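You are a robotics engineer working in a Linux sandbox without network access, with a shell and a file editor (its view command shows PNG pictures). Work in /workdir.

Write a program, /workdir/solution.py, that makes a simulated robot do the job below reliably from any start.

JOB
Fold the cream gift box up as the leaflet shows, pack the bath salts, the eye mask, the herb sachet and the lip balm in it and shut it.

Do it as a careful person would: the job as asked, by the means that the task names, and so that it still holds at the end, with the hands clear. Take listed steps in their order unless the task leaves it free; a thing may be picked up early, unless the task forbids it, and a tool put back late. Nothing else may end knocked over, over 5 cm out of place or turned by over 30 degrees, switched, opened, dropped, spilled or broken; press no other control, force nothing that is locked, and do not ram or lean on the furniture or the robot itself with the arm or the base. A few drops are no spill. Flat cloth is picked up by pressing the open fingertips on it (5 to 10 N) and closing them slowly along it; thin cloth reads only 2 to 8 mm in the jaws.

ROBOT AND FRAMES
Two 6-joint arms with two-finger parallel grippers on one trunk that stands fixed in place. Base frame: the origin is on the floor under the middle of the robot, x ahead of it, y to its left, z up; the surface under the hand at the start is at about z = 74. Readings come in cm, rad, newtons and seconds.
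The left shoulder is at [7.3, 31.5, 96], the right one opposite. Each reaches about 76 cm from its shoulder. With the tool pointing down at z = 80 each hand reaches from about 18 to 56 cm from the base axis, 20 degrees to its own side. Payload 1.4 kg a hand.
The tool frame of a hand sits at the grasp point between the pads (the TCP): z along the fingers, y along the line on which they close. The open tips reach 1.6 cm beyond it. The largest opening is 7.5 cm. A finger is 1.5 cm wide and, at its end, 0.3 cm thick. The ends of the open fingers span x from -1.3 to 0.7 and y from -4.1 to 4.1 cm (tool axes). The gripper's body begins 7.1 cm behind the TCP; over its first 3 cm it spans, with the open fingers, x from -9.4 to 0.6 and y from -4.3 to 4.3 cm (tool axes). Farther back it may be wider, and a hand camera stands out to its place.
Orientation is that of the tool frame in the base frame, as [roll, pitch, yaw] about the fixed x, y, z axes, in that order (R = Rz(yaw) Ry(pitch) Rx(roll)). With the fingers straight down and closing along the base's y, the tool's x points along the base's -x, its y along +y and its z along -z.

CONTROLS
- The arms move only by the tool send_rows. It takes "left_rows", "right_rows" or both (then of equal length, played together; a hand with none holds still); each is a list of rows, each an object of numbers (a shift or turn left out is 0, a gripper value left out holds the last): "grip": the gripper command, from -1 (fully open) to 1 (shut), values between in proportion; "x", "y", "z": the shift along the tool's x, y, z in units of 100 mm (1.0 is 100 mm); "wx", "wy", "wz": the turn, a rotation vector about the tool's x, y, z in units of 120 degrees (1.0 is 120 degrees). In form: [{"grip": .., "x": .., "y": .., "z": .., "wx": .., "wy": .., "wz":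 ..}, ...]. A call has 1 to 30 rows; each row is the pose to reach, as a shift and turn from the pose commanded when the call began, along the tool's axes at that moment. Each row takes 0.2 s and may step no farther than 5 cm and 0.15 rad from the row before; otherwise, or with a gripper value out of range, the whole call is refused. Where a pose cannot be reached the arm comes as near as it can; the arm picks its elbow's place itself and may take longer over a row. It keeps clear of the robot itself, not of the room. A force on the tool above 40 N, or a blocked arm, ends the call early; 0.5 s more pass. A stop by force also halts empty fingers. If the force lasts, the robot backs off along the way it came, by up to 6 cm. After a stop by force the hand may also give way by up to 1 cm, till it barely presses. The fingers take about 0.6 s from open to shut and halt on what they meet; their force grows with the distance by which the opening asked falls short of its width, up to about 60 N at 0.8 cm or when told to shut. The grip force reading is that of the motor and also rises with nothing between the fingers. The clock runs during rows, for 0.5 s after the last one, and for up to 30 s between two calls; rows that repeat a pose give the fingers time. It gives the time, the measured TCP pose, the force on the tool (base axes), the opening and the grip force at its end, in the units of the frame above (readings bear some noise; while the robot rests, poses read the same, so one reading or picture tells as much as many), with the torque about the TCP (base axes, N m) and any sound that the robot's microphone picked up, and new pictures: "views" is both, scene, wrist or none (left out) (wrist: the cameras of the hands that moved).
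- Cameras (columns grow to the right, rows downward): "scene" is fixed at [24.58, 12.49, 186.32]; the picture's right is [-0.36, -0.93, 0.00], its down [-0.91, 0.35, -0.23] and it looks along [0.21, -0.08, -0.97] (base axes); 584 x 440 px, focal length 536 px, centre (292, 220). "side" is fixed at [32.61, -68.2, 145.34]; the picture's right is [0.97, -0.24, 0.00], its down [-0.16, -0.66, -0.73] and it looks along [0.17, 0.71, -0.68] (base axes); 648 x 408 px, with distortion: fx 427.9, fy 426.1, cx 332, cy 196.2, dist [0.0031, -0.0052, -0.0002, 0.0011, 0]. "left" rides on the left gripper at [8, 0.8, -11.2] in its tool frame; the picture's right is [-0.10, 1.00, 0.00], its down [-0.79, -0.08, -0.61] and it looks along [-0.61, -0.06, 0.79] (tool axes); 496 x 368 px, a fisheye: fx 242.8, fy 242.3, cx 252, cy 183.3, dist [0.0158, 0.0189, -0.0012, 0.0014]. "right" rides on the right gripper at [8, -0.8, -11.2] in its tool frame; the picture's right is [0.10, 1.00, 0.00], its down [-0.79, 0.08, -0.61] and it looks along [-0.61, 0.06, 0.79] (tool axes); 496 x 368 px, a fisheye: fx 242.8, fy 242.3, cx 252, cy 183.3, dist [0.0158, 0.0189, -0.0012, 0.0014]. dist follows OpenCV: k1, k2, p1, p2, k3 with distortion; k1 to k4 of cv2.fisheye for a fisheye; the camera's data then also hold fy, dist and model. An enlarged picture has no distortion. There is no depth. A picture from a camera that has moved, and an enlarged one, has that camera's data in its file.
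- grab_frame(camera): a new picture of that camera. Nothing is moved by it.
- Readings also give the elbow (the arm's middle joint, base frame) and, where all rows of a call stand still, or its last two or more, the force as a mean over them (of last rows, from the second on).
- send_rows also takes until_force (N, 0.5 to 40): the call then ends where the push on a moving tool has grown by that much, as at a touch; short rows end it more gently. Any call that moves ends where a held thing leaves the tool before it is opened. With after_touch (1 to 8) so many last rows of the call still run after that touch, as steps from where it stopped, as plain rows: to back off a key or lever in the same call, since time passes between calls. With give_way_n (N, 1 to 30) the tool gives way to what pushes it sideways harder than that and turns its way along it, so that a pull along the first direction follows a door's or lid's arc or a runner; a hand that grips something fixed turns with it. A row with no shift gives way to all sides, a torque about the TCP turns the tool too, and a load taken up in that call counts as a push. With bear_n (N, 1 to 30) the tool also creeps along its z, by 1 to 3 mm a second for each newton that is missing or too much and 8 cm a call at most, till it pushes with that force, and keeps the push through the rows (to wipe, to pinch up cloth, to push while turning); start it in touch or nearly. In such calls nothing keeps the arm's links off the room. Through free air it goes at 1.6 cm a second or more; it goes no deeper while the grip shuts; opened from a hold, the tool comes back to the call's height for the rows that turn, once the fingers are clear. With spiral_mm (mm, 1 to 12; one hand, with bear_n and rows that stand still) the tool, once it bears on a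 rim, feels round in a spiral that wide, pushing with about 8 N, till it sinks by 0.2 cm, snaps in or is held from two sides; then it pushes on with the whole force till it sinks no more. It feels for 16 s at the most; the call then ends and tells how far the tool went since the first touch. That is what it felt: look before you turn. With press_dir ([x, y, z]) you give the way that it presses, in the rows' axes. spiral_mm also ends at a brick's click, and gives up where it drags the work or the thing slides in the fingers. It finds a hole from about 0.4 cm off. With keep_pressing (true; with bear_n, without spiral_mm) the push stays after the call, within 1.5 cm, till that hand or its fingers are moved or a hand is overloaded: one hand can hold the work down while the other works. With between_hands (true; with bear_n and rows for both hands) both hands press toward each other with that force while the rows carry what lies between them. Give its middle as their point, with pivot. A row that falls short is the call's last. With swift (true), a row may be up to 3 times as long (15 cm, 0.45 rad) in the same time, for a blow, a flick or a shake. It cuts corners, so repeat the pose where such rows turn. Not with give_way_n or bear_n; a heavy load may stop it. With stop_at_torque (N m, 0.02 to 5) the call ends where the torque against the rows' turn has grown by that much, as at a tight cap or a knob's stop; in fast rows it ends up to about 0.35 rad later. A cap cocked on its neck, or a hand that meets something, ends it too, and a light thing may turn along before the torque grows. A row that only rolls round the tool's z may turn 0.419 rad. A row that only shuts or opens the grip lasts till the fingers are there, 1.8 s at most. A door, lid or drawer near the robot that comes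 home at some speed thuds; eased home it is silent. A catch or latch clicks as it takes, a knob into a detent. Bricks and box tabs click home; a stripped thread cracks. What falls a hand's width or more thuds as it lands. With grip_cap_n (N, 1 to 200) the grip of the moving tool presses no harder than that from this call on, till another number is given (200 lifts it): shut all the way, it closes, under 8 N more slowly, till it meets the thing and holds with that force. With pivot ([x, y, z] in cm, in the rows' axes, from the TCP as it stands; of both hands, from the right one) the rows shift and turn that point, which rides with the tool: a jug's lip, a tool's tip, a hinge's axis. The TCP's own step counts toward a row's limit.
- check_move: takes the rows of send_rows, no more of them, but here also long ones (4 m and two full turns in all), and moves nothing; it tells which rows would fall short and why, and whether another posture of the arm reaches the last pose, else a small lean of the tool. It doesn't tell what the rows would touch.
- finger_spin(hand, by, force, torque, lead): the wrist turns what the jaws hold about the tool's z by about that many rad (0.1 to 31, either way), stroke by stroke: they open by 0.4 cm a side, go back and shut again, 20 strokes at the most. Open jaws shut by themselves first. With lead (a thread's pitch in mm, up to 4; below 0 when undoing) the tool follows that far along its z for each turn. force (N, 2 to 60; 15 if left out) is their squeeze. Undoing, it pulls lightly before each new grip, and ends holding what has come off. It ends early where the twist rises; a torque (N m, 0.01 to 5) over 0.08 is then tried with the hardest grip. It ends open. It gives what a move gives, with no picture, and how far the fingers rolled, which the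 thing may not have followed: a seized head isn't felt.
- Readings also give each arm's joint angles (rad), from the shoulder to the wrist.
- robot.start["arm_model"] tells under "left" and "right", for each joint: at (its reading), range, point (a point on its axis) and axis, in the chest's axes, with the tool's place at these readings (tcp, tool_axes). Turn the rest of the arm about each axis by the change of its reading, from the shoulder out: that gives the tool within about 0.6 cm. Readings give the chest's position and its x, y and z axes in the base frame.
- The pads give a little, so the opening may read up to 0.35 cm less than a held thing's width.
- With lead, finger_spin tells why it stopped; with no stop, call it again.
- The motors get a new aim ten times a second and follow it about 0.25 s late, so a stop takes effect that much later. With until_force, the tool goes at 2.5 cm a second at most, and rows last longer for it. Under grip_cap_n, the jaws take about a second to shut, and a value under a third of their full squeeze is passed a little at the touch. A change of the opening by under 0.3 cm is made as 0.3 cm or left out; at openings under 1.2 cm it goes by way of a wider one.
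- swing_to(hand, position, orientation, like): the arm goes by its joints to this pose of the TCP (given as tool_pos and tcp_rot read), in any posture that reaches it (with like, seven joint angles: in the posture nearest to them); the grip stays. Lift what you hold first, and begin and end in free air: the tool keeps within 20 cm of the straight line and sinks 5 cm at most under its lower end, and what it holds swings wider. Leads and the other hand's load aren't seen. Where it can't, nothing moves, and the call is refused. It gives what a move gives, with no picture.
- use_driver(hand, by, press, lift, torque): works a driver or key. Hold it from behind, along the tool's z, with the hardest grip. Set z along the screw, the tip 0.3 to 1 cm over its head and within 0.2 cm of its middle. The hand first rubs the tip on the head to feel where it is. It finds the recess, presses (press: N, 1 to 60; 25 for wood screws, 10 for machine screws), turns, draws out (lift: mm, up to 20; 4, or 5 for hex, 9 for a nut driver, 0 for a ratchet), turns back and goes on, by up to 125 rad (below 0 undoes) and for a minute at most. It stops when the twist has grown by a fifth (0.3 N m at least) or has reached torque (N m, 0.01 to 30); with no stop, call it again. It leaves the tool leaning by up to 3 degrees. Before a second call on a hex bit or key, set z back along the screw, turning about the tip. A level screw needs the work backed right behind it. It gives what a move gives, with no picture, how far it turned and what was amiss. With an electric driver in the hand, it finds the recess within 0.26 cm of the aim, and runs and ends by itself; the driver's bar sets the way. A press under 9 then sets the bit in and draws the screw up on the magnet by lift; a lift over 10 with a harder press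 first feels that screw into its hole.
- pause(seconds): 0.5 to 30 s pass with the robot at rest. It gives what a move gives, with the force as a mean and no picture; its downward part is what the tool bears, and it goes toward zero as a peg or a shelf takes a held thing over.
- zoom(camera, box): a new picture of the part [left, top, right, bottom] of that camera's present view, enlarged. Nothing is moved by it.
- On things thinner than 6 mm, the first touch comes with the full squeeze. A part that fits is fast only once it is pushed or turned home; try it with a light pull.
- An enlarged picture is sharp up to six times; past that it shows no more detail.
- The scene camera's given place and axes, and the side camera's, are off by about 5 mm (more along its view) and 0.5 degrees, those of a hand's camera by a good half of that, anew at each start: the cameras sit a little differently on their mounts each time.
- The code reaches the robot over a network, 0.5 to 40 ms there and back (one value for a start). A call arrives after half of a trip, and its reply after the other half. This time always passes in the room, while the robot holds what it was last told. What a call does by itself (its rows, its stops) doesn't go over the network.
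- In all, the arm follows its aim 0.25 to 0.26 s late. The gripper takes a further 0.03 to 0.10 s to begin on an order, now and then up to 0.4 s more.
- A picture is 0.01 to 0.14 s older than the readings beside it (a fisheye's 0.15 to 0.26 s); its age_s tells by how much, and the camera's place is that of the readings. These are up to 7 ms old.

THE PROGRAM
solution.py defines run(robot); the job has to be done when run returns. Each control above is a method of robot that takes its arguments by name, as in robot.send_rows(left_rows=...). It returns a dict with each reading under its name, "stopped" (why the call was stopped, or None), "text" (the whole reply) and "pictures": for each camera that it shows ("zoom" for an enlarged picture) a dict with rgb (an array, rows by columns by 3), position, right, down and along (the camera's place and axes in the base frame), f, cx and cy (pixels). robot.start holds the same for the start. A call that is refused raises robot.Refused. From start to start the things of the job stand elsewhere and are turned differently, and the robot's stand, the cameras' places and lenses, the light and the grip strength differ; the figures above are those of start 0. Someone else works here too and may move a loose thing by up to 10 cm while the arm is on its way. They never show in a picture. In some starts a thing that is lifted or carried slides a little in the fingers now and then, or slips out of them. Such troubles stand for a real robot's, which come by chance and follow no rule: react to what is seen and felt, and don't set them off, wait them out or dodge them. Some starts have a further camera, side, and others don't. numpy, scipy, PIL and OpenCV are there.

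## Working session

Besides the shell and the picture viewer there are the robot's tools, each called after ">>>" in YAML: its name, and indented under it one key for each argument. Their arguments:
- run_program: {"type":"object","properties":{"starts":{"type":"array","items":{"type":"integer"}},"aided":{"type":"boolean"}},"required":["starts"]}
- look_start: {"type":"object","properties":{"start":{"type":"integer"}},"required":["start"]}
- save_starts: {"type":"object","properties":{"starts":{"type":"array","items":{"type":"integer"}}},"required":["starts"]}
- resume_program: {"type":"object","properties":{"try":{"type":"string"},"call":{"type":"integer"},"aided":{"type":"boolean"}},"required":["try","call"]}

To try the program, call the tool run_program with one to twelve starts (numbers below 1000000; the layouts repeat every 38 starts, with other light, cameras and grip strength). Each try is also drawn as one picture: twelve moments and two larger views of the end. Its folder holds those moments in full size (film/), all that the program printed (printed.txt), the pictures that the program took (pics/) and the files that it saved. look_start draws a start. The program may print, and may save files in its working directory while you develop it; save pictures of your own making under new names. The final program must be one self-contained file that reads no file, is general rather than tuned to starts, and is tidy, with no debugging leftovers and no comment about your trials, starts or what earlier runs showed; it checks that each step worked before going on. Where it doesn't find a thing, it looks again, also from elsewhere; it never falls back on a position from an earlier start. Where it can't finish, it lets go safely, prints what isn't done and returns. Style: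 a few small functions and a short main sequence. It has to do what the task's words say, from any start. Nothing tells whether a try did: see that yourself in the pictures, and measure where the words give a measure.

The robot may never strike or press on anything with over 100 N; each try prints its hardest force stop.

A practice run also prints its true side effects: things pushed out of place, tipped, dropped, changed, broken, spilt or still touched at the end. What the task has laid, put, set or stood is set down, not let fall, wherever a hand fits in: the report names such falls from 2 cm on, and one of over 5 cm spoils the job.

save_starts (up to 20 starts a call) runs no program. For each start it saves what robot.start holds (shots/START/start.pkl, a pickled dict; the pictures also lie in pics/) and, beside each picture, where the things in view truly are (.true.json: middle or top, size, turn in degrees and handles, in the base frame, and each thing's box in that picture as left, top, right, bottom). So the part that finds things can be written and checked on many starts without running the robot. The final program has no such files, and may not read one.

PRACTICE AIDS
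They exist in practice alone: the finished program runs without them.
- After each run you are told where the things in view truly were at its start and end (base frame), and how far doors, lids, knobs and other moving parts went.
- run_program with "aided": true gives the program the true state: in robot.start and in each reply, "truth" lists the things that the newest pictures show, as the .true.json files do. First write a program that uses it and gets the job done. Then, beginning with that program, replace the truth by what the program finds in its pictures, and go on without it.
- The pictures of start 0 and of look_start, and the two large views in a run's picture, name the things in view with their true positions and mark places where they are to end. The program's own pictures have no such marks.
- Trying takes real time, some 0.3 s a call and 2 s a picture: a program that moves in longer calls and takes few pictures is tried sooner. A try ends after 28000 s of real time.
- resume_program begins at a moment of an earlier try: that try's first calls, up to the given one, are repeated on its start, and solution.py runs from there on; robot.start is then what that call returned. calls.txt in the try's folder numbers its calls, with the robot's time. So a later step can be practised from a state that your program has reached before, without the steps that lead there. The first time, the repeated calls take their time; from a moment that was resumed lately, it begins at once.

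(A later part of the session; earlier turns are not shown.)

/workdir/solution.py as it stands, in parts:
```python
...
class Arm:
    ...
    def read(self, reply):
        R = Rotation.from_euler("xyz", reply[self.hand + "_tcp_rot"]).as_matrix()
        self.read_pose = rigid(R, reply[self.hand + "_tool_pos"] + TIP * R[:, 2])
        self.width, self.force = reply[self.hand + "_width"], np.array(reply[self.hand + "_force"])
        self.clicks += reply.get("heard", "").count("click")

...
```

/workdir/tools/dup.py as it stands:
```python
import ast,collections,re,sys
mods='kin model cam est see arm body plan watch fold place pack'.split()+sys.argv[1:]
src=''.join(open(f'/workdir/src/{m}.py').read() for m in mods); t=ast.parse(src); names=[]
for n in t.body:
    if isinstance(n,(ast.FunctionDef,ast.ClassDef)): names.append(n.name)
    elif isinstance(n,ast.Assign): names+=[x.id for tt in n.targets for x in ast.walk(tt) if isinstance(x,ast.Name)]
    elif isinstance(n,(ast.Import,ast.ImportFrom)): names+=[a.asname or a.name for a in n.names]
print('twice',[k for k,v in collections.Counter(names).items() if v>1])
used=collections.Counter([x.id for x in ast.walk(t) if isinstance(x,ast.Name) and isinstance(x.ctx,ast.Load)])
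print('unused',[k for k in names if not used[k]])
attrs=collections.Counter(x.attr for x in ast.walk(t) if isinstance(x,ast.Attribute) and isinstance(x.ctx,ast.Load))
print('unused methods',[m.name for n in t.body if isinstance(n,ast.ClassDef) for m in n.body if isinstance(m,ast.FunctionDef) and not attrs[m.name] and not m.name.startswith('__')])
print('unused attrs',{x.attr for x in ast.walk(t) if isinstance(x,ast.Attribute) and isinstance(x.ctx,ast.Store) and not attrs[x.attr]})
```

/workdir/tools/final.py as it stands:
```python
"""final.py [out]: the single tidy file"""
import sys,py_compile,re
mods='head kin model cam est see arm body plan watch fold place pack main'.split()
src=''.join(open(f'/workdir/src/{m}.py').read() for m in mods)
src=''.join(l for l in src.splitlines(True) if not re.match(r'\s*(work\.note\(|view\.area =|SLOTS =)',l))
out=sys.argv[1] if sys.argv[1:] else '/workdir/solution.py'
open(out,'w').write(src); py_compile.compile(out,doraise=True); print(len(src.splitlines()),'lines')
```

```bash
cd /workdir && python3 tools/final.py && python3 tools/dup.py main; wc -l solution.py; diff -q solution.py old/solution_135.py; python3 -c "import ast;ast.parse(open('solution.py').read())"; grep -n "truth\|pickle\|open(" solution.py | head
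```

```text
2403 lines
twice ['Step']
unused ['SLOTS', 'run']
unused methods []
unused attrs {'__doc__', 'area'}
2403 solution.py
2314:def find_sprung_open(work, before):
2342:    find_sprung_open(work, before)
2354:        find_sprung_open(work, before)
```

>>> run_program:
  starts: [2030,2031,2032,2033,2034,2035,2036,2037,2038,2039,2040,2041]

```text
start 2030: the program ran to its end; ended at 1305 s after 760 calls; force stops 0; side effects: none; picture: runs/136_start2030/film.png
truly, at the start (base frame, cm): cream gift box middle [45.7, -14.6, 74.1], turned 173.0 degrees; bath salts middle [65.8, 10.7, 76.2], turned 49.0 degrees; cream gift box inside top [45.6, -14.8, 74.3], turned 173.0 degrees; eye mask middle [60.7, 16.2, 76.1], turned 44.0 degrees; herb sachet middle [49.8, 26.8, 76.1], turned 43.0 degrees; lip balm middle [54.9, 21.3, 76.2], turned 50.0 degrees; cream gift box right side middle [34.6, -13.4, 74.1], turned to -0.0 degrees (shut 90.0, open 0.0); cream gift box right front ear middle [35.8, -3.0, 74.1], turned to -0.0 degrees (shut 90.0, open 0.0); cream gift box right back ear middle [33.5, -23.6, 74.1], turned to 0.0 degrees (shut 90.0, open 0.0); cream gift box front wall middle [46.8, -4.3, 74.1], turned to -0.0 degrees (shut 90.0, open 0.0); cream gift box wall top middle [47.2, -1.6, 74.1], turned to -0.0 degrees (shut 90.0, open 0.0); cream gift box inner wall middle [47.5, 1.2, 74.1], turned to 0.0 degrees (shut 90.0, open 0.0); cream gift box back wall middle [44.5, -25.0, 74.1], turned to -0.0 degrees (shut 90.0, open 0.0); cream gift box right lid wing middle [33.3, -33.9, 74.1], turned to 0.0 degrees (shut 90.0, open 0.0); cream gift box left side middle [56.7, -15.9, 74.1], turned to 0.0 degrees (shut 90.0, open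 0.0); cream gift box left front ear middle [57.9, -5.5, 74.1], turned to -0.0 degrees (shut 90.0, open 0.0)
truly, at the end (base frame, cm): cream gift box middle [42.1, -9.0, 74.1], turned 142.0 degrees; bath salts middle [46.8, -8.9, 75.3], turned -39.0 degrees; cream gift box inside top [41.9, -9.1, 74.3], turned 142.0 degrees; eye mask middle [42.8, -13.5, 75.2], turned -38.0 degrees; herb sachet middle [40.6, -3.9, 75.2], turned -38.0 degrees; lip balm middle [37.4, -9.2, 75.3], turned -39.0 degrees; cream gift box left back ear middle [42.1, -18.6, 76.6], turned to 89.4 degrees (shut 90.0, open 0.0); cream gift box back wall middle [37.1, -15.3, 76.6], turned to 87.6 degrees (shut 90.0, open 0.0); cream gift box right back ear middle [32.7, -11.4, 76.6], turned to 89.5 degrees (shut 90.0, open 0.0); cream gift box lid middle [41.6, -9.5, 78.7], turned to 95.0 degrees (shut 90.0, open 0.0); cream gift box left lid wing middle [48.3, -14.4, 76.8], turned to 88.8 degrees (shut 90.0, open 0.0); cream gift box left side middle [48.9, -14.3, 76.6], turned to 89.7 degrees (shut 90.0, open 0.0); cream gift box right lid wing middle [35.2, -4.3, 76.8], turned to 87.9 degrees (shut 90.0, open 0.0)
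truly, parts that move: cream gift box right side turns from 90 (shut) to 0 (open) degrees: -0 at the start, -0 to 137.6 on the way, 89.7 at the end; cream gift box right front ear turns from 90 (shut) to 0 (open) degrees: -0 at the start, -6.3 to 153.8 on the way, 89.6 at the end; cream gift box right back ear turns from 90 (shut) to 0 (open) degrees: 0 at the start, -6.3 to 151.4 on the way, 89.5 at the end; cream gift box front wall turns from 90 (shut) to 0 (open) degrees: -0 at the start, -0.5 to 90.6 on the way, 89.5 at the end; cream gift box wall top turns from 90 (shut) to 0 (open) degrees: -0 at the start, -0.3 to 80.4 on the way, 80.1 at the end; cream gift box inner wall turns from 90 (shut) to 0 (open) degrees: 0 at the start, 0 to 121.3 on the way, 98.9 at the end; cream gift box back wall turns from 90 (shut) to 0 (open) degrees: -0 at the start, -2 to 90.5 on the way, 87.6 at the end; cream gift box right lid wing turns from 90 (shut) to 0 (open) degrees: 0 at the start, 0 to 150.6 on the way, 87.9 at the end
The box is folded, packed and shut.

start 2031: the program ran to its end; ended at 1358 s after 777 calls; force stops 0; side effects: none; picture: runs/136_start2031/film.png
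truly, at the start (base frame, cm): cream gift box middle [38.4, -18.6, 74.1], turned -159.0 degrees; bath salts middle [35.7, 18.9, 76.2], turned -98.0 degrees; cream gift box inside top [38.5, -18.8, 74.3], turned -159.0 degrees; eye mask middle [43.1, 17.1, 76.1], turned -103.0 degrees; herb sachet middle [58.0, 14.1, 76.1], turned -104.0 degrees; lip balm middle [50.7, 16.0, 76.2], turned -97.0 degrees; cream gift box front wall middle [34.7, -8.9, 74.1], turned to -0.0 degrees (shut 90.0, open 0.0); cream gift box wall top middle [33.7, -6.3, 74.1], turned to -0.0 degrees (shut 90.0, open 0.0); cream gift box inner wall middle [32.8, -3.8, 74.1], turned to 0.0 degrees (shut 90.0, open 0.0); cream gift box right front ear middle [24.3, -12.7, 74.1], turned to -0.0 degrees (shut 90.0, open 0.0); cream gift box right side middle [28.0, -22.6, 74.1], turned to 0.0 degrees (shut 90.0, open 0.0); cream gift box left front ear middle [45.1, -4.9, 74.1], turned to -0.0 degrees (shut 90.0, open 0.0); cream gift box left side middle [48.8, -14.7, 74.1], turned to 0.0 degrees (shut 90.0, open 0.0); cream gift box back wall middle [42.1, -28.3, 74.1], turned to -0.0 degrees (shut 90.0, open 0.0); gift board middle [46.9, 16.7, 74.6], turned -101.0 degrees; cream gift box right back ear middle [31.7, -32.2, 74.1], turned to 0.0 degrees (shut 90.0, open 0.0)
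truly, at the end (base frame, cm): cream gift box middle [37.5, -9.1, 74.1], turned 178.0 degrees; bath salts middle [40.7, -12.4, 75.3], turned 0.0 degrees; cream gift box inside top [37.5, -9.2, 74.3], turned 178.0 degrees; eye mask middle [33.9, -5.8, 75.2], turned -2.0 degrees; herb sachet middle [33.9, -12.0, 75.2], turned 178.0 degrees; lip balm middle [41.6, -6.1, 75.3], turned -2.0 degrees; cream gift box right back ear middle [31.4, -16.5, 76.6], turned to 89.4 degrees (shut 90.0, open 0.0); cream gift box back wall middle [37.3, -17.1, 76.6], turned to 87.6 degrees (shut 90.0, open 0.0); cream gift box left back ear middle [43.2, -16.8, 76.6], turned to 89.4 degrees (shut 90.0, open 0.0); gift board middle [46.9, 16.7, 74.6], turned -101.0 degrees; cream gift box right lid wing middle [29.3, -9.3, 76.8], turned to 87.9 degrees (shut 90.0, open 0.0); cream gift box right side middle [28.9, -8.8, 76.6], turned to 89.7 degrees (shut 90.0, open 0.0); cream gift box lid middle [37.5, -9.8, 78.7], turned to 95.0 degrees (shut 90.0, open 0.0); cream gift box left lid wing middle [45.8, -9.8, 76.8], turned to 88.4 degrees (shut 90.0, open 0.0); cream gift box left side middle [46.2, -9.3, 76.6], turned to 89.7 degrees (shut 90.0, open 0.0)
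truly, parts that move: cream gift box front wall turns from 90 (shut) to 0 (open) degrees: -0 at the start, -0.2 to 90.6 on the way, 89.5 at the end; cream gift box wall top turns from 90 (shut) to 0 (open) degrees: -0 at the start, -0.2 to 81.9 on the way, 81.4 at the end; cream gift box inner wall turns from 90 (shut) to 0 (open) degrees: 0 at the start, 0 to 127.7 on the way, 97.6 at the end; cream gift box right front ear turns from 90 (shut) to 0 (open) degrees: -0 at the start, -2.5 to 154.1 on the way, 89.6 at the end; cream gift box right side turns from 90 (shut) to 0 (open) degrees: 0 at the start, 0 to 135.7 on the way, 89.7 at the end; cream gift box left front ear turns from 90 (shut) to 0 (open) degrees: -0 at the start, -12.4 to 144.5 on the way, 89.6 at the end; cream gift box left side turns from 90 (shut) to 0 (open) degrees: 0 at the start, 0 to 140.5 on the way, 89.7 at the end; cream gift box back wall turns from 90 (shut) to 0 (open) degrees: -0 at the start, -5.9 to 90.5 on the way, 87.6 at the end
The box is folded, packed and shut.

start 2032: the program ran to its end; ended at 1300 s after 770 calls; force stops 0; side effects: none; picture: runs/136_start2032/film.png
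truly, at the start (base frame, cm): cream gift box middle [46.5, -20.7, 74.1], turned -165.0 degrees; bath salts middle [61.2, 27.7, 76.2], turned 174.0 degrees; cream gift box inside top [46.5, -20.8, 74.3], turned -165.0 degrees; eye mask middle [59.7, 20.2, 76.1], turned 169.0 degrees; herb sachet middle [57.4, 5.2, 76.1], turned 168.0 degrees; lip balm middle [58.9, 12.6, 76.2], turned 175.0 degrees; cream gift box right front ear middle [33.0, -13.5, 74.1], turned to -0.0 degrees (shut 90.0, open 0.0); cream gift box wall top middle [43.0, -8.0, 74.1], turned to -0.0 degrees (shut 90.0, open 0.0); cream gift box front wall middle [43.7, -10.7, 74.1], turned to -0.0 degrees (shut 90.0, open 0.0); cream gift box right side middle [35.8, -23.6, 74.1], turned to 0.0 degrees (shut 90.0, open 0.0); cream gift box inner wall middle [42.3, -5.3, 74.1], turned to 0.0 degrees (shut 90.0, open 0.0); cream gift box right back ear middle [38.5, -33.6, 74.1], turned to 0.0 degrees (shut 90.0, open 0.0); cream gift box left front ear middle [54.4, -7.6, 74.1], turned to -0.0 degrees (shut 90.0, open 0.0); cream gift box back wall middle [49.3, -30.7, 74.1], turned to -0.0 degrees (shut 90.0, open 0.0); gift board middle [59.5, 16.4, 74.6], turned 171.0 degrees; cream gift box left side middle [57.2, -17.7, 74.1], turned to 0.0 degrees (shut 90.0, open 0.0)
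truly, at the end (base frame, cm): cream gift box middle [42.5, -8.9, 74.1], turned 154.0 degrees; bath salts middle [47.0, -7.4, 75.3], turned 154.0 degrees; cream gift box inside top [42.5, -9.1, 74.3], turned 154.0 degrees; eye mask middle [40.9, -4.3, 75.2], turned 153.0 degrees; herb sachet middle [44.7, -13.1, 75.2], turned 154.0 degrees; lip balm middle [38.1, -9.9, 75.3], turned 154.0 degrees; cream gift box back wall middle [39.1, -16.1, 76.6], turned to 87.6 degrees (shut 90.0, open 0.0); cream gift box right back ear middle [33.9, -13.2, 76.6], turned to 89.4 degrees (shut 90.0, open 0.0); cream gift box left back ear middle [44.6, -18.3, 76.6], turned to 89.4 degrees (shut 90.0, open 0.0); cream gift box lid middle [42.2, -9.5, 78.7], turned to 95.0 degrees (shut 90.0, open 0.0); cream gift box right lid wing middle [34.9, -5.7, 76.8], turned to 87.9 degrees (shut 90.0, open 0.0); cream gift box left lid wing middle [49.8, -12.9, 76.8], turned to 88.3 degrees (shut 90.0, open 0.0); cream gift box right side middle [34.7, -5.1, 76.6], turned to 89.7 degrees (shut 90.0, open 0.0); cream gift box left side middle [50.3, -12.7, 76.6], turned to 89.7 degrees (shut 90.0, open 0.0)
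truly, parts that move: cream gift box right front ear turns from 90 (shut) to 0 (open) degrees: -0 at the start, -5.6 to 150.3 on the way, 89.6 at the end; cream gift box wall top turns from 90 (shut) to 0 (open) degrees: -0 at the start, -0.2 to 81.4 on the way, 80.9 at the end; cream gift box front wall turns from 90 (shut) to 0 (open) degrees: -0 at the start, -6.9 to 90.6 on the way, 89.5 at the end; cream gift box right side turns from 90 (shut) to 0 (open) degrees: 0 at the start, -1.8 to 137.2 on the way, 89.7 at the end; cream gift box inner wall turns from 90 (shut) to 0 (open) degrees: 0 at the start, 0 to 123.2 on the way, 98.2 at the end; cream gift box right back ear turns from 90 (shut) to 0 (open) degrees: 0 at the start, -5.5 to 149.1 on the way, 89.4 at the end; cream gift box left front ear turns from 90 (shut) to 0 (open) degrees: -0 at the start, -10.2 to 133.6 on the way, 89.6 at the end; cream gift box back wall turns from 90 (shut) to 0 (open) degrees: -0 at the start, -1.7 to 90.5 on the way, 87.6 at the end
The box is folded, packed and shut.

start 2033: the program ran to its end; ended at 1216 s after 728 calls; force stops 0; side effects: none; picture: runs/136_start2033/film.png
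truly, at the start (base frame, cm): cream gift box middle [48.1, -12.8, 74.1], turned -166.0 degrees; bath salts middle [47.6, 37.9, 76.2], turned -173.0 degrees; cream gift box inside top [48.1, -13.0, 74.3], turned -166.0 degrees; eye mask middle [47.8, 30.3, 76.1], turned -178.0 degrees; herb sachet middle [48.8, 15.1, 76.1], turned -179.0 degrees; lip balm middle [48.7, 22.7, 76.2], turned -172.0 degrees; cream gift box right front ear middle [34.7, -5.4, 74.1], turned to -0.0 degrees (shut 90.0, open 0.0); cream gift box right side middle [37.3, -15.6, 74.1], turned to 0.0 degrees (shut 90.0, open 0.0); cream gift box wall top middle [44.8, 0.0, 74.1], turned to -0.0 degrees (shut 90.0, open 0.0); cream gift box front wall middle [45.5, -2.7, 74.1], turned to -0.0 degrees (shut 90.0, open 0.0); cream gift box inner wall middle [44.1, 2.6, 74.1], turned to 0.0 degrees (shut 90.0, open 0.0); cream gift box right back ear middle [39.9, -25.6, 74.1], turned to 0.0 degrees (shut 90.0, open 0.0); cream gift box back wall middle [50.7, -22.8, 74.1], turned to -0.0 degrees (shut 90.0, open 0.0); cream gift box left front ear middle [56.2, 0.1, 74.1], turned to -0.0 degrees (shut 90.0, open 0.0); cream gift box left side middle [58.8, -10.0, 74.1], turned to 0.0 degrees (shut 90.0, open 0.0); cream gift box right lid wing middle [43.4, -35.2, 74.1], turned to 0.0 degrees (shut 90.0, open 0.0)
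truly, at the end (base frame, cm): cream gift box middle [42.2, -8.7, 74.1], turned 143.0 degrees; bath salts middle [47.3, -8.4, 75.3], turned 143.0 degrees; cream gift box inside top [42.1, -8.8, 74.3], turned 143.0 degrees; eye mask middle [41.0, -4.0, 75.2], turned 144.0 degrees; herb sachet middle [43.3, -13.5, 75.2], turned 144.0 degrees; lip balm middle [37.5, -9.3, 75.3], turned 143.0 degrees; cream gift box left back ear middle [42.4, -18.3, 76.6], turned to 89.4 degrees (shut 90.0, open 0.0); cream gift box back wall middle [37.4, -15.1, 76.6], turned to 87.6 degrees (shut 90.0, open 0.0); cream gift box right back ear middle [32.9, -11.3, 76.6], turned to 89.5 degrees (shut 90.0, open 0.0); gift board middle [48.4, 26.5, 74.6], turned -176.0 degrees; cream gift box lid middle [41.8, -9.3, 78.7], turned to 95.0 degrees (shut 90.0, open 0.0); cream gift box left lid wing middle [48.5, -14.0, 76.8], turned to 88.5 degrees (shut 90.0, open 0.0); cream gift box left side middle [49.2, -13.9, 76.6], turned to 89.7 degrees (shut 90.0, open 0.0); cream gift box right lid wing middle [35.3, -4.2, 76.8], turned to 88.6 degrees (shut 90.0, open 0.0); cream gift box right side middle [35.3, -3.5, 76.6], turned to 89.7 degrees (shut 90.0, open 0.0)
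truly, parts that move: cream gift box right front ear turns from 90 (shut) to 0 (open) degrees: -0 at the start, -5.5 to 143.9 on the way, 89.6 at the end; cream gift box right side turns from 90 (shut) to 0 (open) degrees: 0 at the start, 0 to 137.2 on the way, 89.7 at the end; cream gift box wall top turns from 90 (shut) to 0 (open) degrees: -0 at the start, -0.3 to 80.8 on the way, 80.4 at the end; cream gift box front wall turns from 90 (shut) to 0 (open) degrees: -0 at the start, -5.6 to 90.6 on the way, 89.5 at the end; cream gift box inner wall turns from 90 (shut) to 0 (open) degrees: 0 at the start, 0 to 121.3 on the way, 98.6 at the end; cream gift box right back ear turns from 90 (shut) to 0 (open) degrees: 0 at the start, -5.5 to 147.6 on the way, 89.5 at the end; cream gift box back wall turns from 90 (shut) to 0 (open) degrees: -0 at the start, -4.2 to 90.5 on the way, 87.6 at the end; cream gift box left front ear turns from 90 (shut) to 0 (open) degrees: -0 at the start, -10 to 144.6 on the way, 89.6 at the end
The box is folded, packed and shut.

start 2034: the program ran to its end; ended at 1246 s after 731 calls; force stops 0; side effects: none; picture: runs/136_start2034/film.png
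truly, at the start (base frame, cm): cream gift box middle [42.8, -7.8, 74.1], turned 158.0 degrees; bath salts middle [52.2, 38.7, 76.2], turned -142.0 degrees; cream gift box inside top [42.8, -8.0, 74.3], turned 158.0 degrees; eye mask middle [56.2, 32.2, 76.1], turned -147.0 degrees; herb sachet middle [64.8, 19.7, 76.1], turned -148.0 degrees; lip balm middle [60.8, 26.2, 76.2], turned -141.0 degrees; cream gift box right side middle [32.5, -3.6, 74.1], turned to -0.0 degrees (shut 90.0, open 0.0); cream gift box right back ear middle [28.7, -13.2, 74.1], turned to 0.0 degrees (shut 90.0, open 0.0); cream gift box right front ear middle [36.5, 6.1, 74.1], turned to -0.0 degrees (shut 90.0, open 0.0); cream gift box back wall middle [38.9, -17.5, 74.1], turned to -0.0 degrees (shut 90.0, open 0.0); cream gift box front wall middle [46.8, 1.8, 74.1], turned to -0.0 degrees (shut 90.0, open 0.0); cream gift box right lid wing middle [25.7, -23.0, 74.1], turned to 0.0 degrees (shut 90.0, open 0.0); cream gift box wall top middle [47.8, 4.3, 74.1], turned to -0.0 degrees (shut 90.0, open 0.0); cream gift box inner wall middle [48.8, 6.9, 74.1], turned to -0.0 degrees (shut 90.0, open 0.0); cream gift box lid middle [35.2, -26.6, 74.1], turned to -0.0 degrees (shut 90.0, open 0.0); cream gift box left side middle [53.1, -12.1, 74.1], turned to -0.0 degrees (shut 90.0, open 0.0)
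truly, at the end (base frame, cm): cream gift box middle [42.9, -8.3, 74.1], turned 147.0 degrees; bath salts middle [41.3, -3.7, 75.3], turned 147.0 degrees; cream gift box inside top [42.8, -8.5, 74.3], turned 147.0 degrees; eye mask middle [37.8, -9.1, 75.2], turned 147.0 degrees; herb sachet middle [47.3, -7.4, 75.2], turned 147.0 degrees; lip balm middle [44.4, -13.2, 75.3], turned 147.0 degrees; cream gift box back wall middle [38.5, -15.1, 76.6], turned to 87.6 degrees (shut 90.0, open 0.0); cream gift box left back ear middle [43.7, -17.9, 76.6], turned to 89.4 degrees (shut 90.0, open 0.0); cream gift box right back ear middle [33.8, -11.5, 76.6], turned to 89.4 degrees (shut 90.0, open 0.0); cream gift box lid middle [42.5, -8.9, 78.7], turned to 95.0 degrees (shut 90.0, open 0.0); cream gift box left lid wing middle [49.5, -13.2, 76.8], turned to 88.8 degrees (shut 90.0, open 0.0); cream gift box left side middle [50.2, -13.0, 76.6], turned to 89.7 degrees (shut 90.0, open 0.0); gift board middle [58.7, 29.3, 74.6], turned -145.0 degrees; cream gift box right lid wing middle [35.7, -4.2, 76.8], turned to 87.9 degrees (shut 90.0, open 0.0); cream gift box right side middle [35.6, -3.6, 76.6], turned to 89.7 degrees (shut 90.0, open 0.0)
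truly, parts that move: cream gift box right side turns from 90 (shut) to 0 (open) degrees: -0 at the start, -0 to 137.1 on the way, 89.7 at the end; cream gift box right back ear turns from 90 (shut) to 0 (open) degrees: 0 at the start, -5.3 to 149 on the way, 89.4 at the end; cream gift box right front ear turns from 90 (shut) to 0 (open) degrees: -0 at the start, -5.4 to 144.5 on the way, 89.6 at the end; cream gift box back wall turns from 90 (shut) to 0 (open) degrees: -0 at the start, -1.6 to 90.5 on the way, 87.6 at the end; cream gift box front wall turns from 90 (shut) to 0 (open) degrees: -0 at the start, -7.9 to 90.7 on the way, 89.5 at the end; cream gift box right lid wing turns from 90 (shut) to 0 (open) degrees: 0 at the start, 0 to 148.4 on the way, 87.9 at the end; cream gift box wall top turns from 90 (shut) to 0 (open) degrees: -0 at the start, -0.2 to 83 on the way, 82.7 at the end; cream gift box inner wall turns from 90 (shut) to 0 (open) degrees: -0 at the start, -0 to 122 on the way, 96.4 at the end
The box is folded, packed and shut.

start 2035: the program ran to its end; ended at 937 s after 537 calls; force stops 0; side effects: none; picture: runs/136_start2035/film.png
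truly, at the start (base frame, cm): cream gift box middle [43.5, -28.6, 74.1], turned 171.0 degrees; bath salts middle [52.9, 0.2, 76.2], turned 19.0 degrees; cream gift box inside top [43.5, -28.7, 74.3], turned 171.0 degrees; eye mask middle [51.2, 7.6, 76.1], turned 14.0 degrees; herb sachet middle [46.8, 22.1, 76.1], turned 13.0 degrees; lip balm middle [48.6, 14.7, 76.2], turned 20.0 degrees; cream gift box right front ear middle [34.1, -16.5, 74.1], turned to -0.0 degrees (shut 90.0, open 0.0); cream gift box right side middle [32.5, -26.9, 74.1], turned to 0.0 degrees (shut 90.0, open 0.0); cream gift box front wall middle [45.0, -18.3, 74.1], turned to -0.0 degrees (shut 90.0, open 0.0); cream gift box wall top middle [45.5, -15.6, 74.1], turned to -0.0 degrees (shut 90.0, open 0.0); cream gift box inner wall middle [45.9, -12.8, 74.1], turned to 0.0 degrees (shut 90.0, open 0.0); cream gift box right back ear middle [31.0, -37.1, 74.1], turned to 0.0 degrees (shut 90.0, open 0.0); cream gift box back wall middle [42.0, -38.8, 74.1], turned to -0.0 degrees (shut 90.0, open 0.0); cream gift box left front ear middle [56.0, -19.9, 74.1], turned to -0.0 degrees (shut 90.0, open 0.0); cream gift box left side middle [54.5, -30.2, 74.1], turned to 0.0 degrees (shut 90.0, open 0.0); cream gift box right lid wing middle [30.5, -47.4, 74.1], turned to 0.0 degrees (shut 90.0, open 0.0)
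truly, at the end (base frame, cm): cream gift box middle [38.4, 4.4, 75.1], turned 140.0 degrees; bath salts middle [52.9, 0.2, 76.2], turned 20.0 degrees; cream gift box inside top [38.3, 4.2, 75.2], turned 140.0 degrees; eye mask middle [52.7, 7.8, 76.1], turned 26.0 degrees; herb sachet middle [46.8, 22.1, 76.1], turned 14.0 degrees; lip balm middle [48.6, 14.7, 76.2], turned 21.0 degrees; cream gift box lid flap middle [19.3, -18.1, 75.9], turned to 0.0 degrees (shut 90.0, open 0.0); cream gift box left lid wing middle [32.8, -17.7, 75.2], turned to 0.1 degrees (shut 90.0, open 0.0); cream gift box right front ear middle [38.7, 13.6, 78.5], turned to 89.6 degrees (shut 90.0, open 0.0); cream gift box lid middle [25.4, -10.9, 75.2], turned to -2.1 degrees (shut 90.0, open 0.0); cream gift box right side middle [31.6, 9.8, 77.6], turned to 88.9 degrees (shut 90.0, open 0.0); cream gift box wall top middle [42.9, 9.7, 81.0], turned to 81.7 degrees (shut 90.0, open 0.0); cream gift box front wall middle [43.3, 10.1, 78.5], turned to 89.5 degrees (shut 90.0, open 0.0); cream gift box inner wall middle [42.9, 9.6, 78.6], turned to 97.3 degrees (shut 90.0, open 0.0); cream gift box right lid wing middle [17.5, -4.6, 75.2], turned to 0.0 degrees (shut 90.0, open 0.0); cream gift box left back ear middle [37.6, -5.8, 76.6], turned to 81.2 degrees (shut 90.0, open 0.0)
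truly, parts that move: cream gift box right front ear turns from 90 (shut) to 0 (open) degrees: -0 at the start, -8.6 to 147.2 on the way, 89.6 at the end; cream gift box right side turns from 90 (shut) to 0 (open) degrees: 0 at the start, 0 to 138.7 on the way, 88.9 at the end; cream gift box front wall turns from 90 (shut) to 0 (open) degrees: -0 at the start, -5.3 to 90.6 on the way, 89.5 at the end; cream gift box wall top turns from 90 (shut) to 0 (open) degrees: -0 at the start, -0.2 to 82.2 on the way, 81.7 at the end; cream gift box inner wall turns from 90 (shut) to 0 (open) degrees: 0 at the start, 0 to 122.8 on the way, 97.3 at the end; cream gift box right back ear turns from 90 (shut) to 0 (open) degrees: 0 at the start, -8.6 to 148.5 on the way, 86.2 at the end; cream gift box back wall turns from 90 (shut) to 0 (open) degrees: -0 at the start, -1.6 to 41.7 on the way, 13.3 at the end; cream gift box left front ear turns from 90 (shut) to 0 (open) degrees: -0 at the start, -8.7 to 138.1 on the way, 89.6 at the end
Taking it up again: a move was stopped: row 17 (row 17: the arm would meet the other arm; short by 2.3 cm and 0.07 rad)
Taking it up again: a move was stopped: row 12 (row 12: the arm would meet the other arm; short by 0.8 cm and 0.035 rad)
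Taking it up again: a move was stopped: row 13 (row 13: the arm would meet the other arm; short by 2.8 cm and 0.122 rad)
Stopped: a move was stopped: row 13 (row 13: the arm would meet the other arm; short by 0.7 cm and 0.035 rad). Not done: folding the back wall up, folding the lid's wings and flap in, checking the front wall, packing the gifts, shutting the lid, pressing the lid home.

start 2036: the program ran to its end; ended at 1483 s after 839 calls; force stops 0; side effects: none; picture: runs/136_start2036/film.png
truly, at the start (base frame, cm): cream gift box middle [43.4, -2.5, 74.1], turned 170.0 degrees; bath salts middle [50.8, 22.8, 76.2], turned 41.0 degrees; cream gift box inside top [43.4, -2.7, 74.3], turned 170.0 degrees; eye mask middle [46.4, 29.0, 76.1], turned 36.0 degrees; herb sachet middle [37.1, 41.0, 76.1], turned 35.0 degrees; lip balm middle [41.5, 34.8, 76.2], turned 42.0 degrees; cream gift box right side middle [32.5, -0.6, 74.1], turned to 0.0 degrees (shut 90.0, open 0.0); cream gift box right front ear middle [34.3, 9.7, 74.1], turned to -0.0 degrees (shut 90.0, open 0.0); cream gift box right back ear middle [30.7, -10.8, 74.1], turned to 0.0 degrees (shut 90.0, open 0.0); cream gift box front wall middle [45.2, 7.7, 74.1], turned to -0.0 degrees (shut 90.0, open 0.0); cream gift box back wall middle [41.6, -12.8, 74.1], turned to -0.0 degrees (shut 90.0, open 0.0); cream gift box wall top middle [45.7, 10.4, 74.1], turned to -0.0 degrees (shut 90.0, open 0.0); cream gift box right lid wing middle [29.9, -21.0, 74.1], turned to 0.0 degrees (shut 90.0, open 0.0); cream gift box inner wall middle [46.2, 13.1, 74.1], turned to 0.0 degrees (shut 90.0, open 0.0); gift board middle [43.8, 31.8, 74.6], turned 38.0 degrees; cream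 gift box lid middle [39.9, -22.5, 74.1], turned to 0.0 degrees (shut 90.0, open 0.0)
truly, at the end (base frame, cm): cream gift box middle [41.6, -9.2, 74.1], turned 141.0 degrees; bath salts middle [46.2, -9.2, 75.3], turned -39.0 degrees; cream gift box inside top [41.5, -9.3, 74.3], turned 141.0 degrees; eye mask middle [40.4, -4.3, 75.2], turned -39.0 degrees; herb sachet middle [42.4, -13.8, 75.2], turned -39.0 degrees; lip balm middle [36.8, -9.3, 75.3], turned -39.0 degrees; gift board middle [43.9, 31.7, 74.6], turned 38.0 degrees; cream gift box left back ear middle [41.4, -18.8, 76.6], turned to 89.4 degrees (shut 90.0, open 0.0); cream gift box back wall middle [36.6, -15.5, 76.6], turned to 87.6 degrees (shut 90.0, open 0.0); cream gift box right back ear middle [32.2, -11.4, 76.6], turned to 89.4 degrees (shut 90.0, open 0.0); cream gift box lid middle [41.1, -9.8, 78.7], turned to 95.0 degrees (shut 90.0, open 0.0); cream gift box left lid wing middle [47.7, -14.7, 76.8], turned to 88.6 degrees (shut 90.0, open 0.0); cream gift box left side middle [48.3, -14.6, 76.6], turned to 89.7 degrees (shut 90.0, open 0.0); cream gift box right lid wing middle [34.9, -4.4, 76.8], turned to 88.5 degrees (shut 90.0, open 0.0); cream gift box right side middle [34.8, -3.8, 76.6], turned to 89.7 degrees (shut 90.0, open 0.0)
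truly, parts that move: cream gift box right side turns from 90 (shut) to 0 (open) degrees: 0 at the start, 0 to 136.5 on the way, 89.7 at the end; cream gift box right front ear turns from 90 (shut) to 0 (open) degrees: -0 at the start, -4.1 to 149.8 on the way, 89.6 at the end; cream gift box right back ear turns from 90 (shut) to 0 (open) degrees: 0 at the start, -4.1 to 150.1 on the way, 89.4 at the end; cream gift box front wall turns from 90 (shut) to 0 (open) degrees: -0 at the start, -7.6 to 90.5 on the way, 89.5 at the end; cream gift box back wall turns from 90 (shut) to 0 (open) degrees: -0 at the start, -1.6 to 90.5 on the way, 87.6 at the end; cream gift box wall top turns from 90 (shut) to 0 (open) degrees: -0 at the start, -0.2 to 81.7 on the way, 81.4 at the end; cream gift box right lid wing turns from 90 (shut) to 0 (open) degrees: 0 at the start, 0 to 153 on the way, 88.5 at the end; cream gift box inner wall turns from 90 (shut) to 0 (open) degrees: 0 at the start, 0 to 121.5 on the way, 97.7 at the end
The box is folded, packed and shut.

start 2037: the program ran to its end; ended at 1307 s after 764 calls; force stops 0; side effects: none; picture: runs/136_start2037/film.png
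truly, at the start (base frame, cm): cream gift box middle [53.4, -23.9, 74.1], turned 165.0 degrees; bath salts middle [68.0, 2.0, 76.2], turned 13.0 degrees; cream gift box inside top [53.3, -24.1, 74.3], turned 165.0 degrees; eye mask middle [67.1, 9.5, 76.1], turned 8.0 degrees; herb sachet middle [64.4, 24.5, 76.1], turned 7.0 degrees; lip balm middle [65.3, 16.9, 76.2], turned 14.0 degrees; cream gift box right side middle [42.6, -21.1, 74.1], turned to 0.0 degrees (shut 90.0, open 0.0); cream gift box right front ear middle [45.3, -10.9, 74.1], turned to -0.0 degrees (shut 90.0, open 0.0); cream gift box right back ear middle [40.0, -31.0, 74.1], turned to 0.0 degrees (shut 90.0, open 0.0); cream gift box front wall middle [56.0, -13.9, 74.1], turned to -0.0 degrees (shut 90.0, open 0.0); cream gift box wall top middle [56.7, -11.2, 74.1], turned to -0.0 degrees (shut 90.0, open 0.0); cream gift box back wall middle [50.7, -33.9, 74.1], turned to -0.0 degrees (shut 90.0, open 0.0); cream gift box right lid wing middle [38.4, -41.2, 74.1], turned to 0.0 degrees (shut 90.0, open 0.0); cream gift box inner wall middle [57.4, -8.5, 74.1], turned to 0.0 degrees (shut 90.0, open 0.0); cream gift box lid middle [48.2, -43.5, 74.1], turned to 0.0 degrees (shut 90.0, open 0.0); cream gift box left side middle [64.1, -26.7, 74.1], turned to 0.0 degrees (shut 90.0, open 0.0)
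truly, at the end (base frame, cm): cream gift box middle [41.9, -9.2, 74.1], turned 146.0 degrees; bath salts middle [39.9, -4.5, 75.3], turned -33.0 degrees; cream gift box inside top [41.8, -9.4, 74.3], turned 146.0 degrees; eye mask middle [46.0, -8.3, 75.2], turned -33.0 degrees; herb sachet middle [42.9, -13.9, 75.2], turned -34.0 degrees; lip balm middle [37.2, -9.9, 75.3], turned -34.0 degrees; cream gift box back wall middle [37.4, -15.9, 76.6], turned to 87.6 degrees (shut 90.0, open 0.0); cream gift box left back ear middle [42.6, -18.8, 76.6], turned to 89.4 degrees (shut 90.0, open 0.0); cream gift box right back ear middle [32.7, -12.3, 76.6], turned to 89.4 degrees (shut 90.0, open 0.0); cream gift box lid middle [41.5, -9.8, 78.7], turned to 95.0 degrees (shut 90.0, open 0.0); cream gift box left lid wing middle [48.5, -14.2, 76.8], turned to 88.4 degrees (shut 90.0, open 0.0); cream gift box left side middle [49.1, -14.0, 76.6], turned to 89.7 degrees (shut 90.0, open 0.0); cream gift box right lid wing middle [34.7, -5.1, 76.8], turned to 88.4 degrees (shut 90.0, open 0.0); cream gift box right side middle [34.7, -4.4, 76.6], turned to 89.7 degrees (shut 90.0, open 0.0)
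truly, parts that move: cream gift box right side turns from 90 (shut) to 0 (open) degrees: 0 at the start, 0 to 138.8 on the way, 89.7 at the end; cream gift box right front ear turns from 90 (shut) to 0 (open) degrees: -0 at the start, -8.8 to 151.3 on the way, 89.6 at the end; cream gift box right back ear turns from 90 (shut) to 0 (open) degrees: 0 at the start, -8.7 to 152.7 on the way, 89.4 at the end; cream gift box front wall turns from 90 (shut) to 0 (open) degrees: -0 at the start, -4.6 to 90.6 on the way, 89.5 at the end; cream gift box wall top turns from 90 (shut) to 0 (open) degrees: -0 at the start, -0.2 to 80.5 on the way, 78.6 at the end; cream gift box back wall turns from 90 (shut) to 0 (open) degrees: -0 at the start, -3.6 to 90.5 on the way, 87.6 at the end; cream gift box right lid wing turns from 90 (shut) to 0 (open) degrees: 0 at the start, 0 to 153.1 on the way, 88.4 at the end; cream gift box inner wall turns from 90 (shut) to 0 (open) degrees: 0 at the start, 0 to 122.6 on the way, 100.4 at the end
The box is folded, packed and shut.

start 2038: the program ran to its end; ended at 1520 s after 894 calls; force stops 0; side effects: none; picture: runs/136_start2038/film.png
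truly, at the start (base frame, cm): cream gift box middle [53.6, -25.0, 74.1], turned 148.0 degrees; bath salts middle [50.0, 8.5, 76.2], turned -87.0 degrees; cream gift box inside top [53.5, -25.2, 74.3], turned 148.0 degrees; eye mask middle [57.6, 8.2, 76.1], turned -92.0 degrees; herb sachet middle [72.8, 8.2, 76.1], turned -93.0 degrees; lip balm middle [65.2, 8.6, 76.2], turned -86.0 degrees; cream gift box right side middle [44.2, -19.1, 74.1], turned to 0.0 degrees (shut 90.0, open 0.0); cream gift box right back ear middle [38.7, -27.9, 74.1], turned to 0.0 degrees (shut 90.0, open 0.0); cream gift box right front ear middle [49.8, -10.2, 74.1], turned to -0.0 degrees (shut 90.0, open 0.0); cream gift box right lid wing middle [34.2, -37.1, 74.1], turned to 0.0 degrees (shut 90.0, open 0.0); cream gift box back wall middle [48.1, -33.8, 74.1], turned to -0.0 degrees (shut 90.0, open 0.0); cream gift box front wall middle [59.1, -16.2, 74.1], turned to -0.0 degrees (shut 90.0, open 0.0); cream gift box wall top middle [60.6, -13.9, 74.1], turned to -0.0 degrees (shut 90.0, open 0.0); cream gift box lid middle [42.9, -42.2, 74.1], turned to -0.0 degrees (shut 90.0, open 0.0); cream gift box inner wall middle [62.1, -11.5, 74.1], turned to -0.0 degrees (shut 90.0, open 0.0); cream gift box left side middle [63.0, -30.9, 74.1], turned to -0.0 degrees (shut 90.0, open 0.0)
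truly, at the end (base frame, cm): cream gift box middle [46.4, -8.5, 74.1], turned 140.0 degrees; cream gift box inside top [46.3, -8.6, 74.3], turned 140.0 degrees; eye mask middle [47.2, -13.2, 75.2], turned -40.0 degrees; herb sachet middle [51.4, -8.5, 75.2], turned -41.0 degrees; lip balm middle [45.8, -3.8, 75.3], turned -41.0 degrees; cream gift box left back ear middle [46.1, -18.1, 76.6], turned to 89.5 degrees (shut 90.0, open 0.0); cream gift box back wall middle [41.3, -14.6, 76.6], turned to 87.6 degrees (shut 90.0, open 0.0); cream gift box right back ear middle [37.0, -10.5, 76.6], turned to 89.4 degrees (shut 90.0, open 0.0); cream gift box lid middle [46.0, -9.0, 78.7], turned to 95.0 degrees (shut 90.0, open 0.0); cream gift box left lid wing middle [52.5, -14.1, 76.8], turned to 88.5 degrees (shut 90.0, open 0.0); cream gift box left side middle [53.1, -14.0, 76.6], turned to 89.7 degrees (shut 90.0, open 0.0)
truly, parts that move: cream gift box right side turns from 90 (shut) to 0 (open) degrees: 0 at the start, -0.7 to 139.8 on the way, 89.7 at the end; cream gift box right back ear turns from 90 (shut) to 0 (open) degrees: 0 at the start, -10.9 to 149.1 on the way, 89.4 at the end; cream gift box right front ear turns from 90 (shut) to 0 (open) degrees: -0 at the start, -11 to 144.4 on the way, 89.6 at the end; cream gift box right lid wing turns from 90 (shut) to 0 (open) degrees: 0 at the start, 0 to 151.9 on the way, 87.9 at the end; cream gift box back wall turns from 90 (shut) to 0 (open) degrees: -0 at the start, -1.7 to 90.5 on the way, 87.6 at the end; cream gift box front wall turns from 90 (shut) to 0 (open) degrees: -0 at the start, -5.3 to 90.6 on the way, 89.5 at the end; cream gift box wall top turns from 90 (shut) to 0 (open) degrees: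 -0 at the start, -0.2 to 81.9 on the way, 81.6 at the end; cream gift box lid turns from 90 (shut) to 0 (open) degrees: -0 at the start, -1.3 to 95 on the way, 95 at the end
The box is folded, packed and shut.

start 2039: the program ran to its end; ended at 1339 s after 764 calls; force stops 0; side effects: none; picture: runs/136_start2039/film.png
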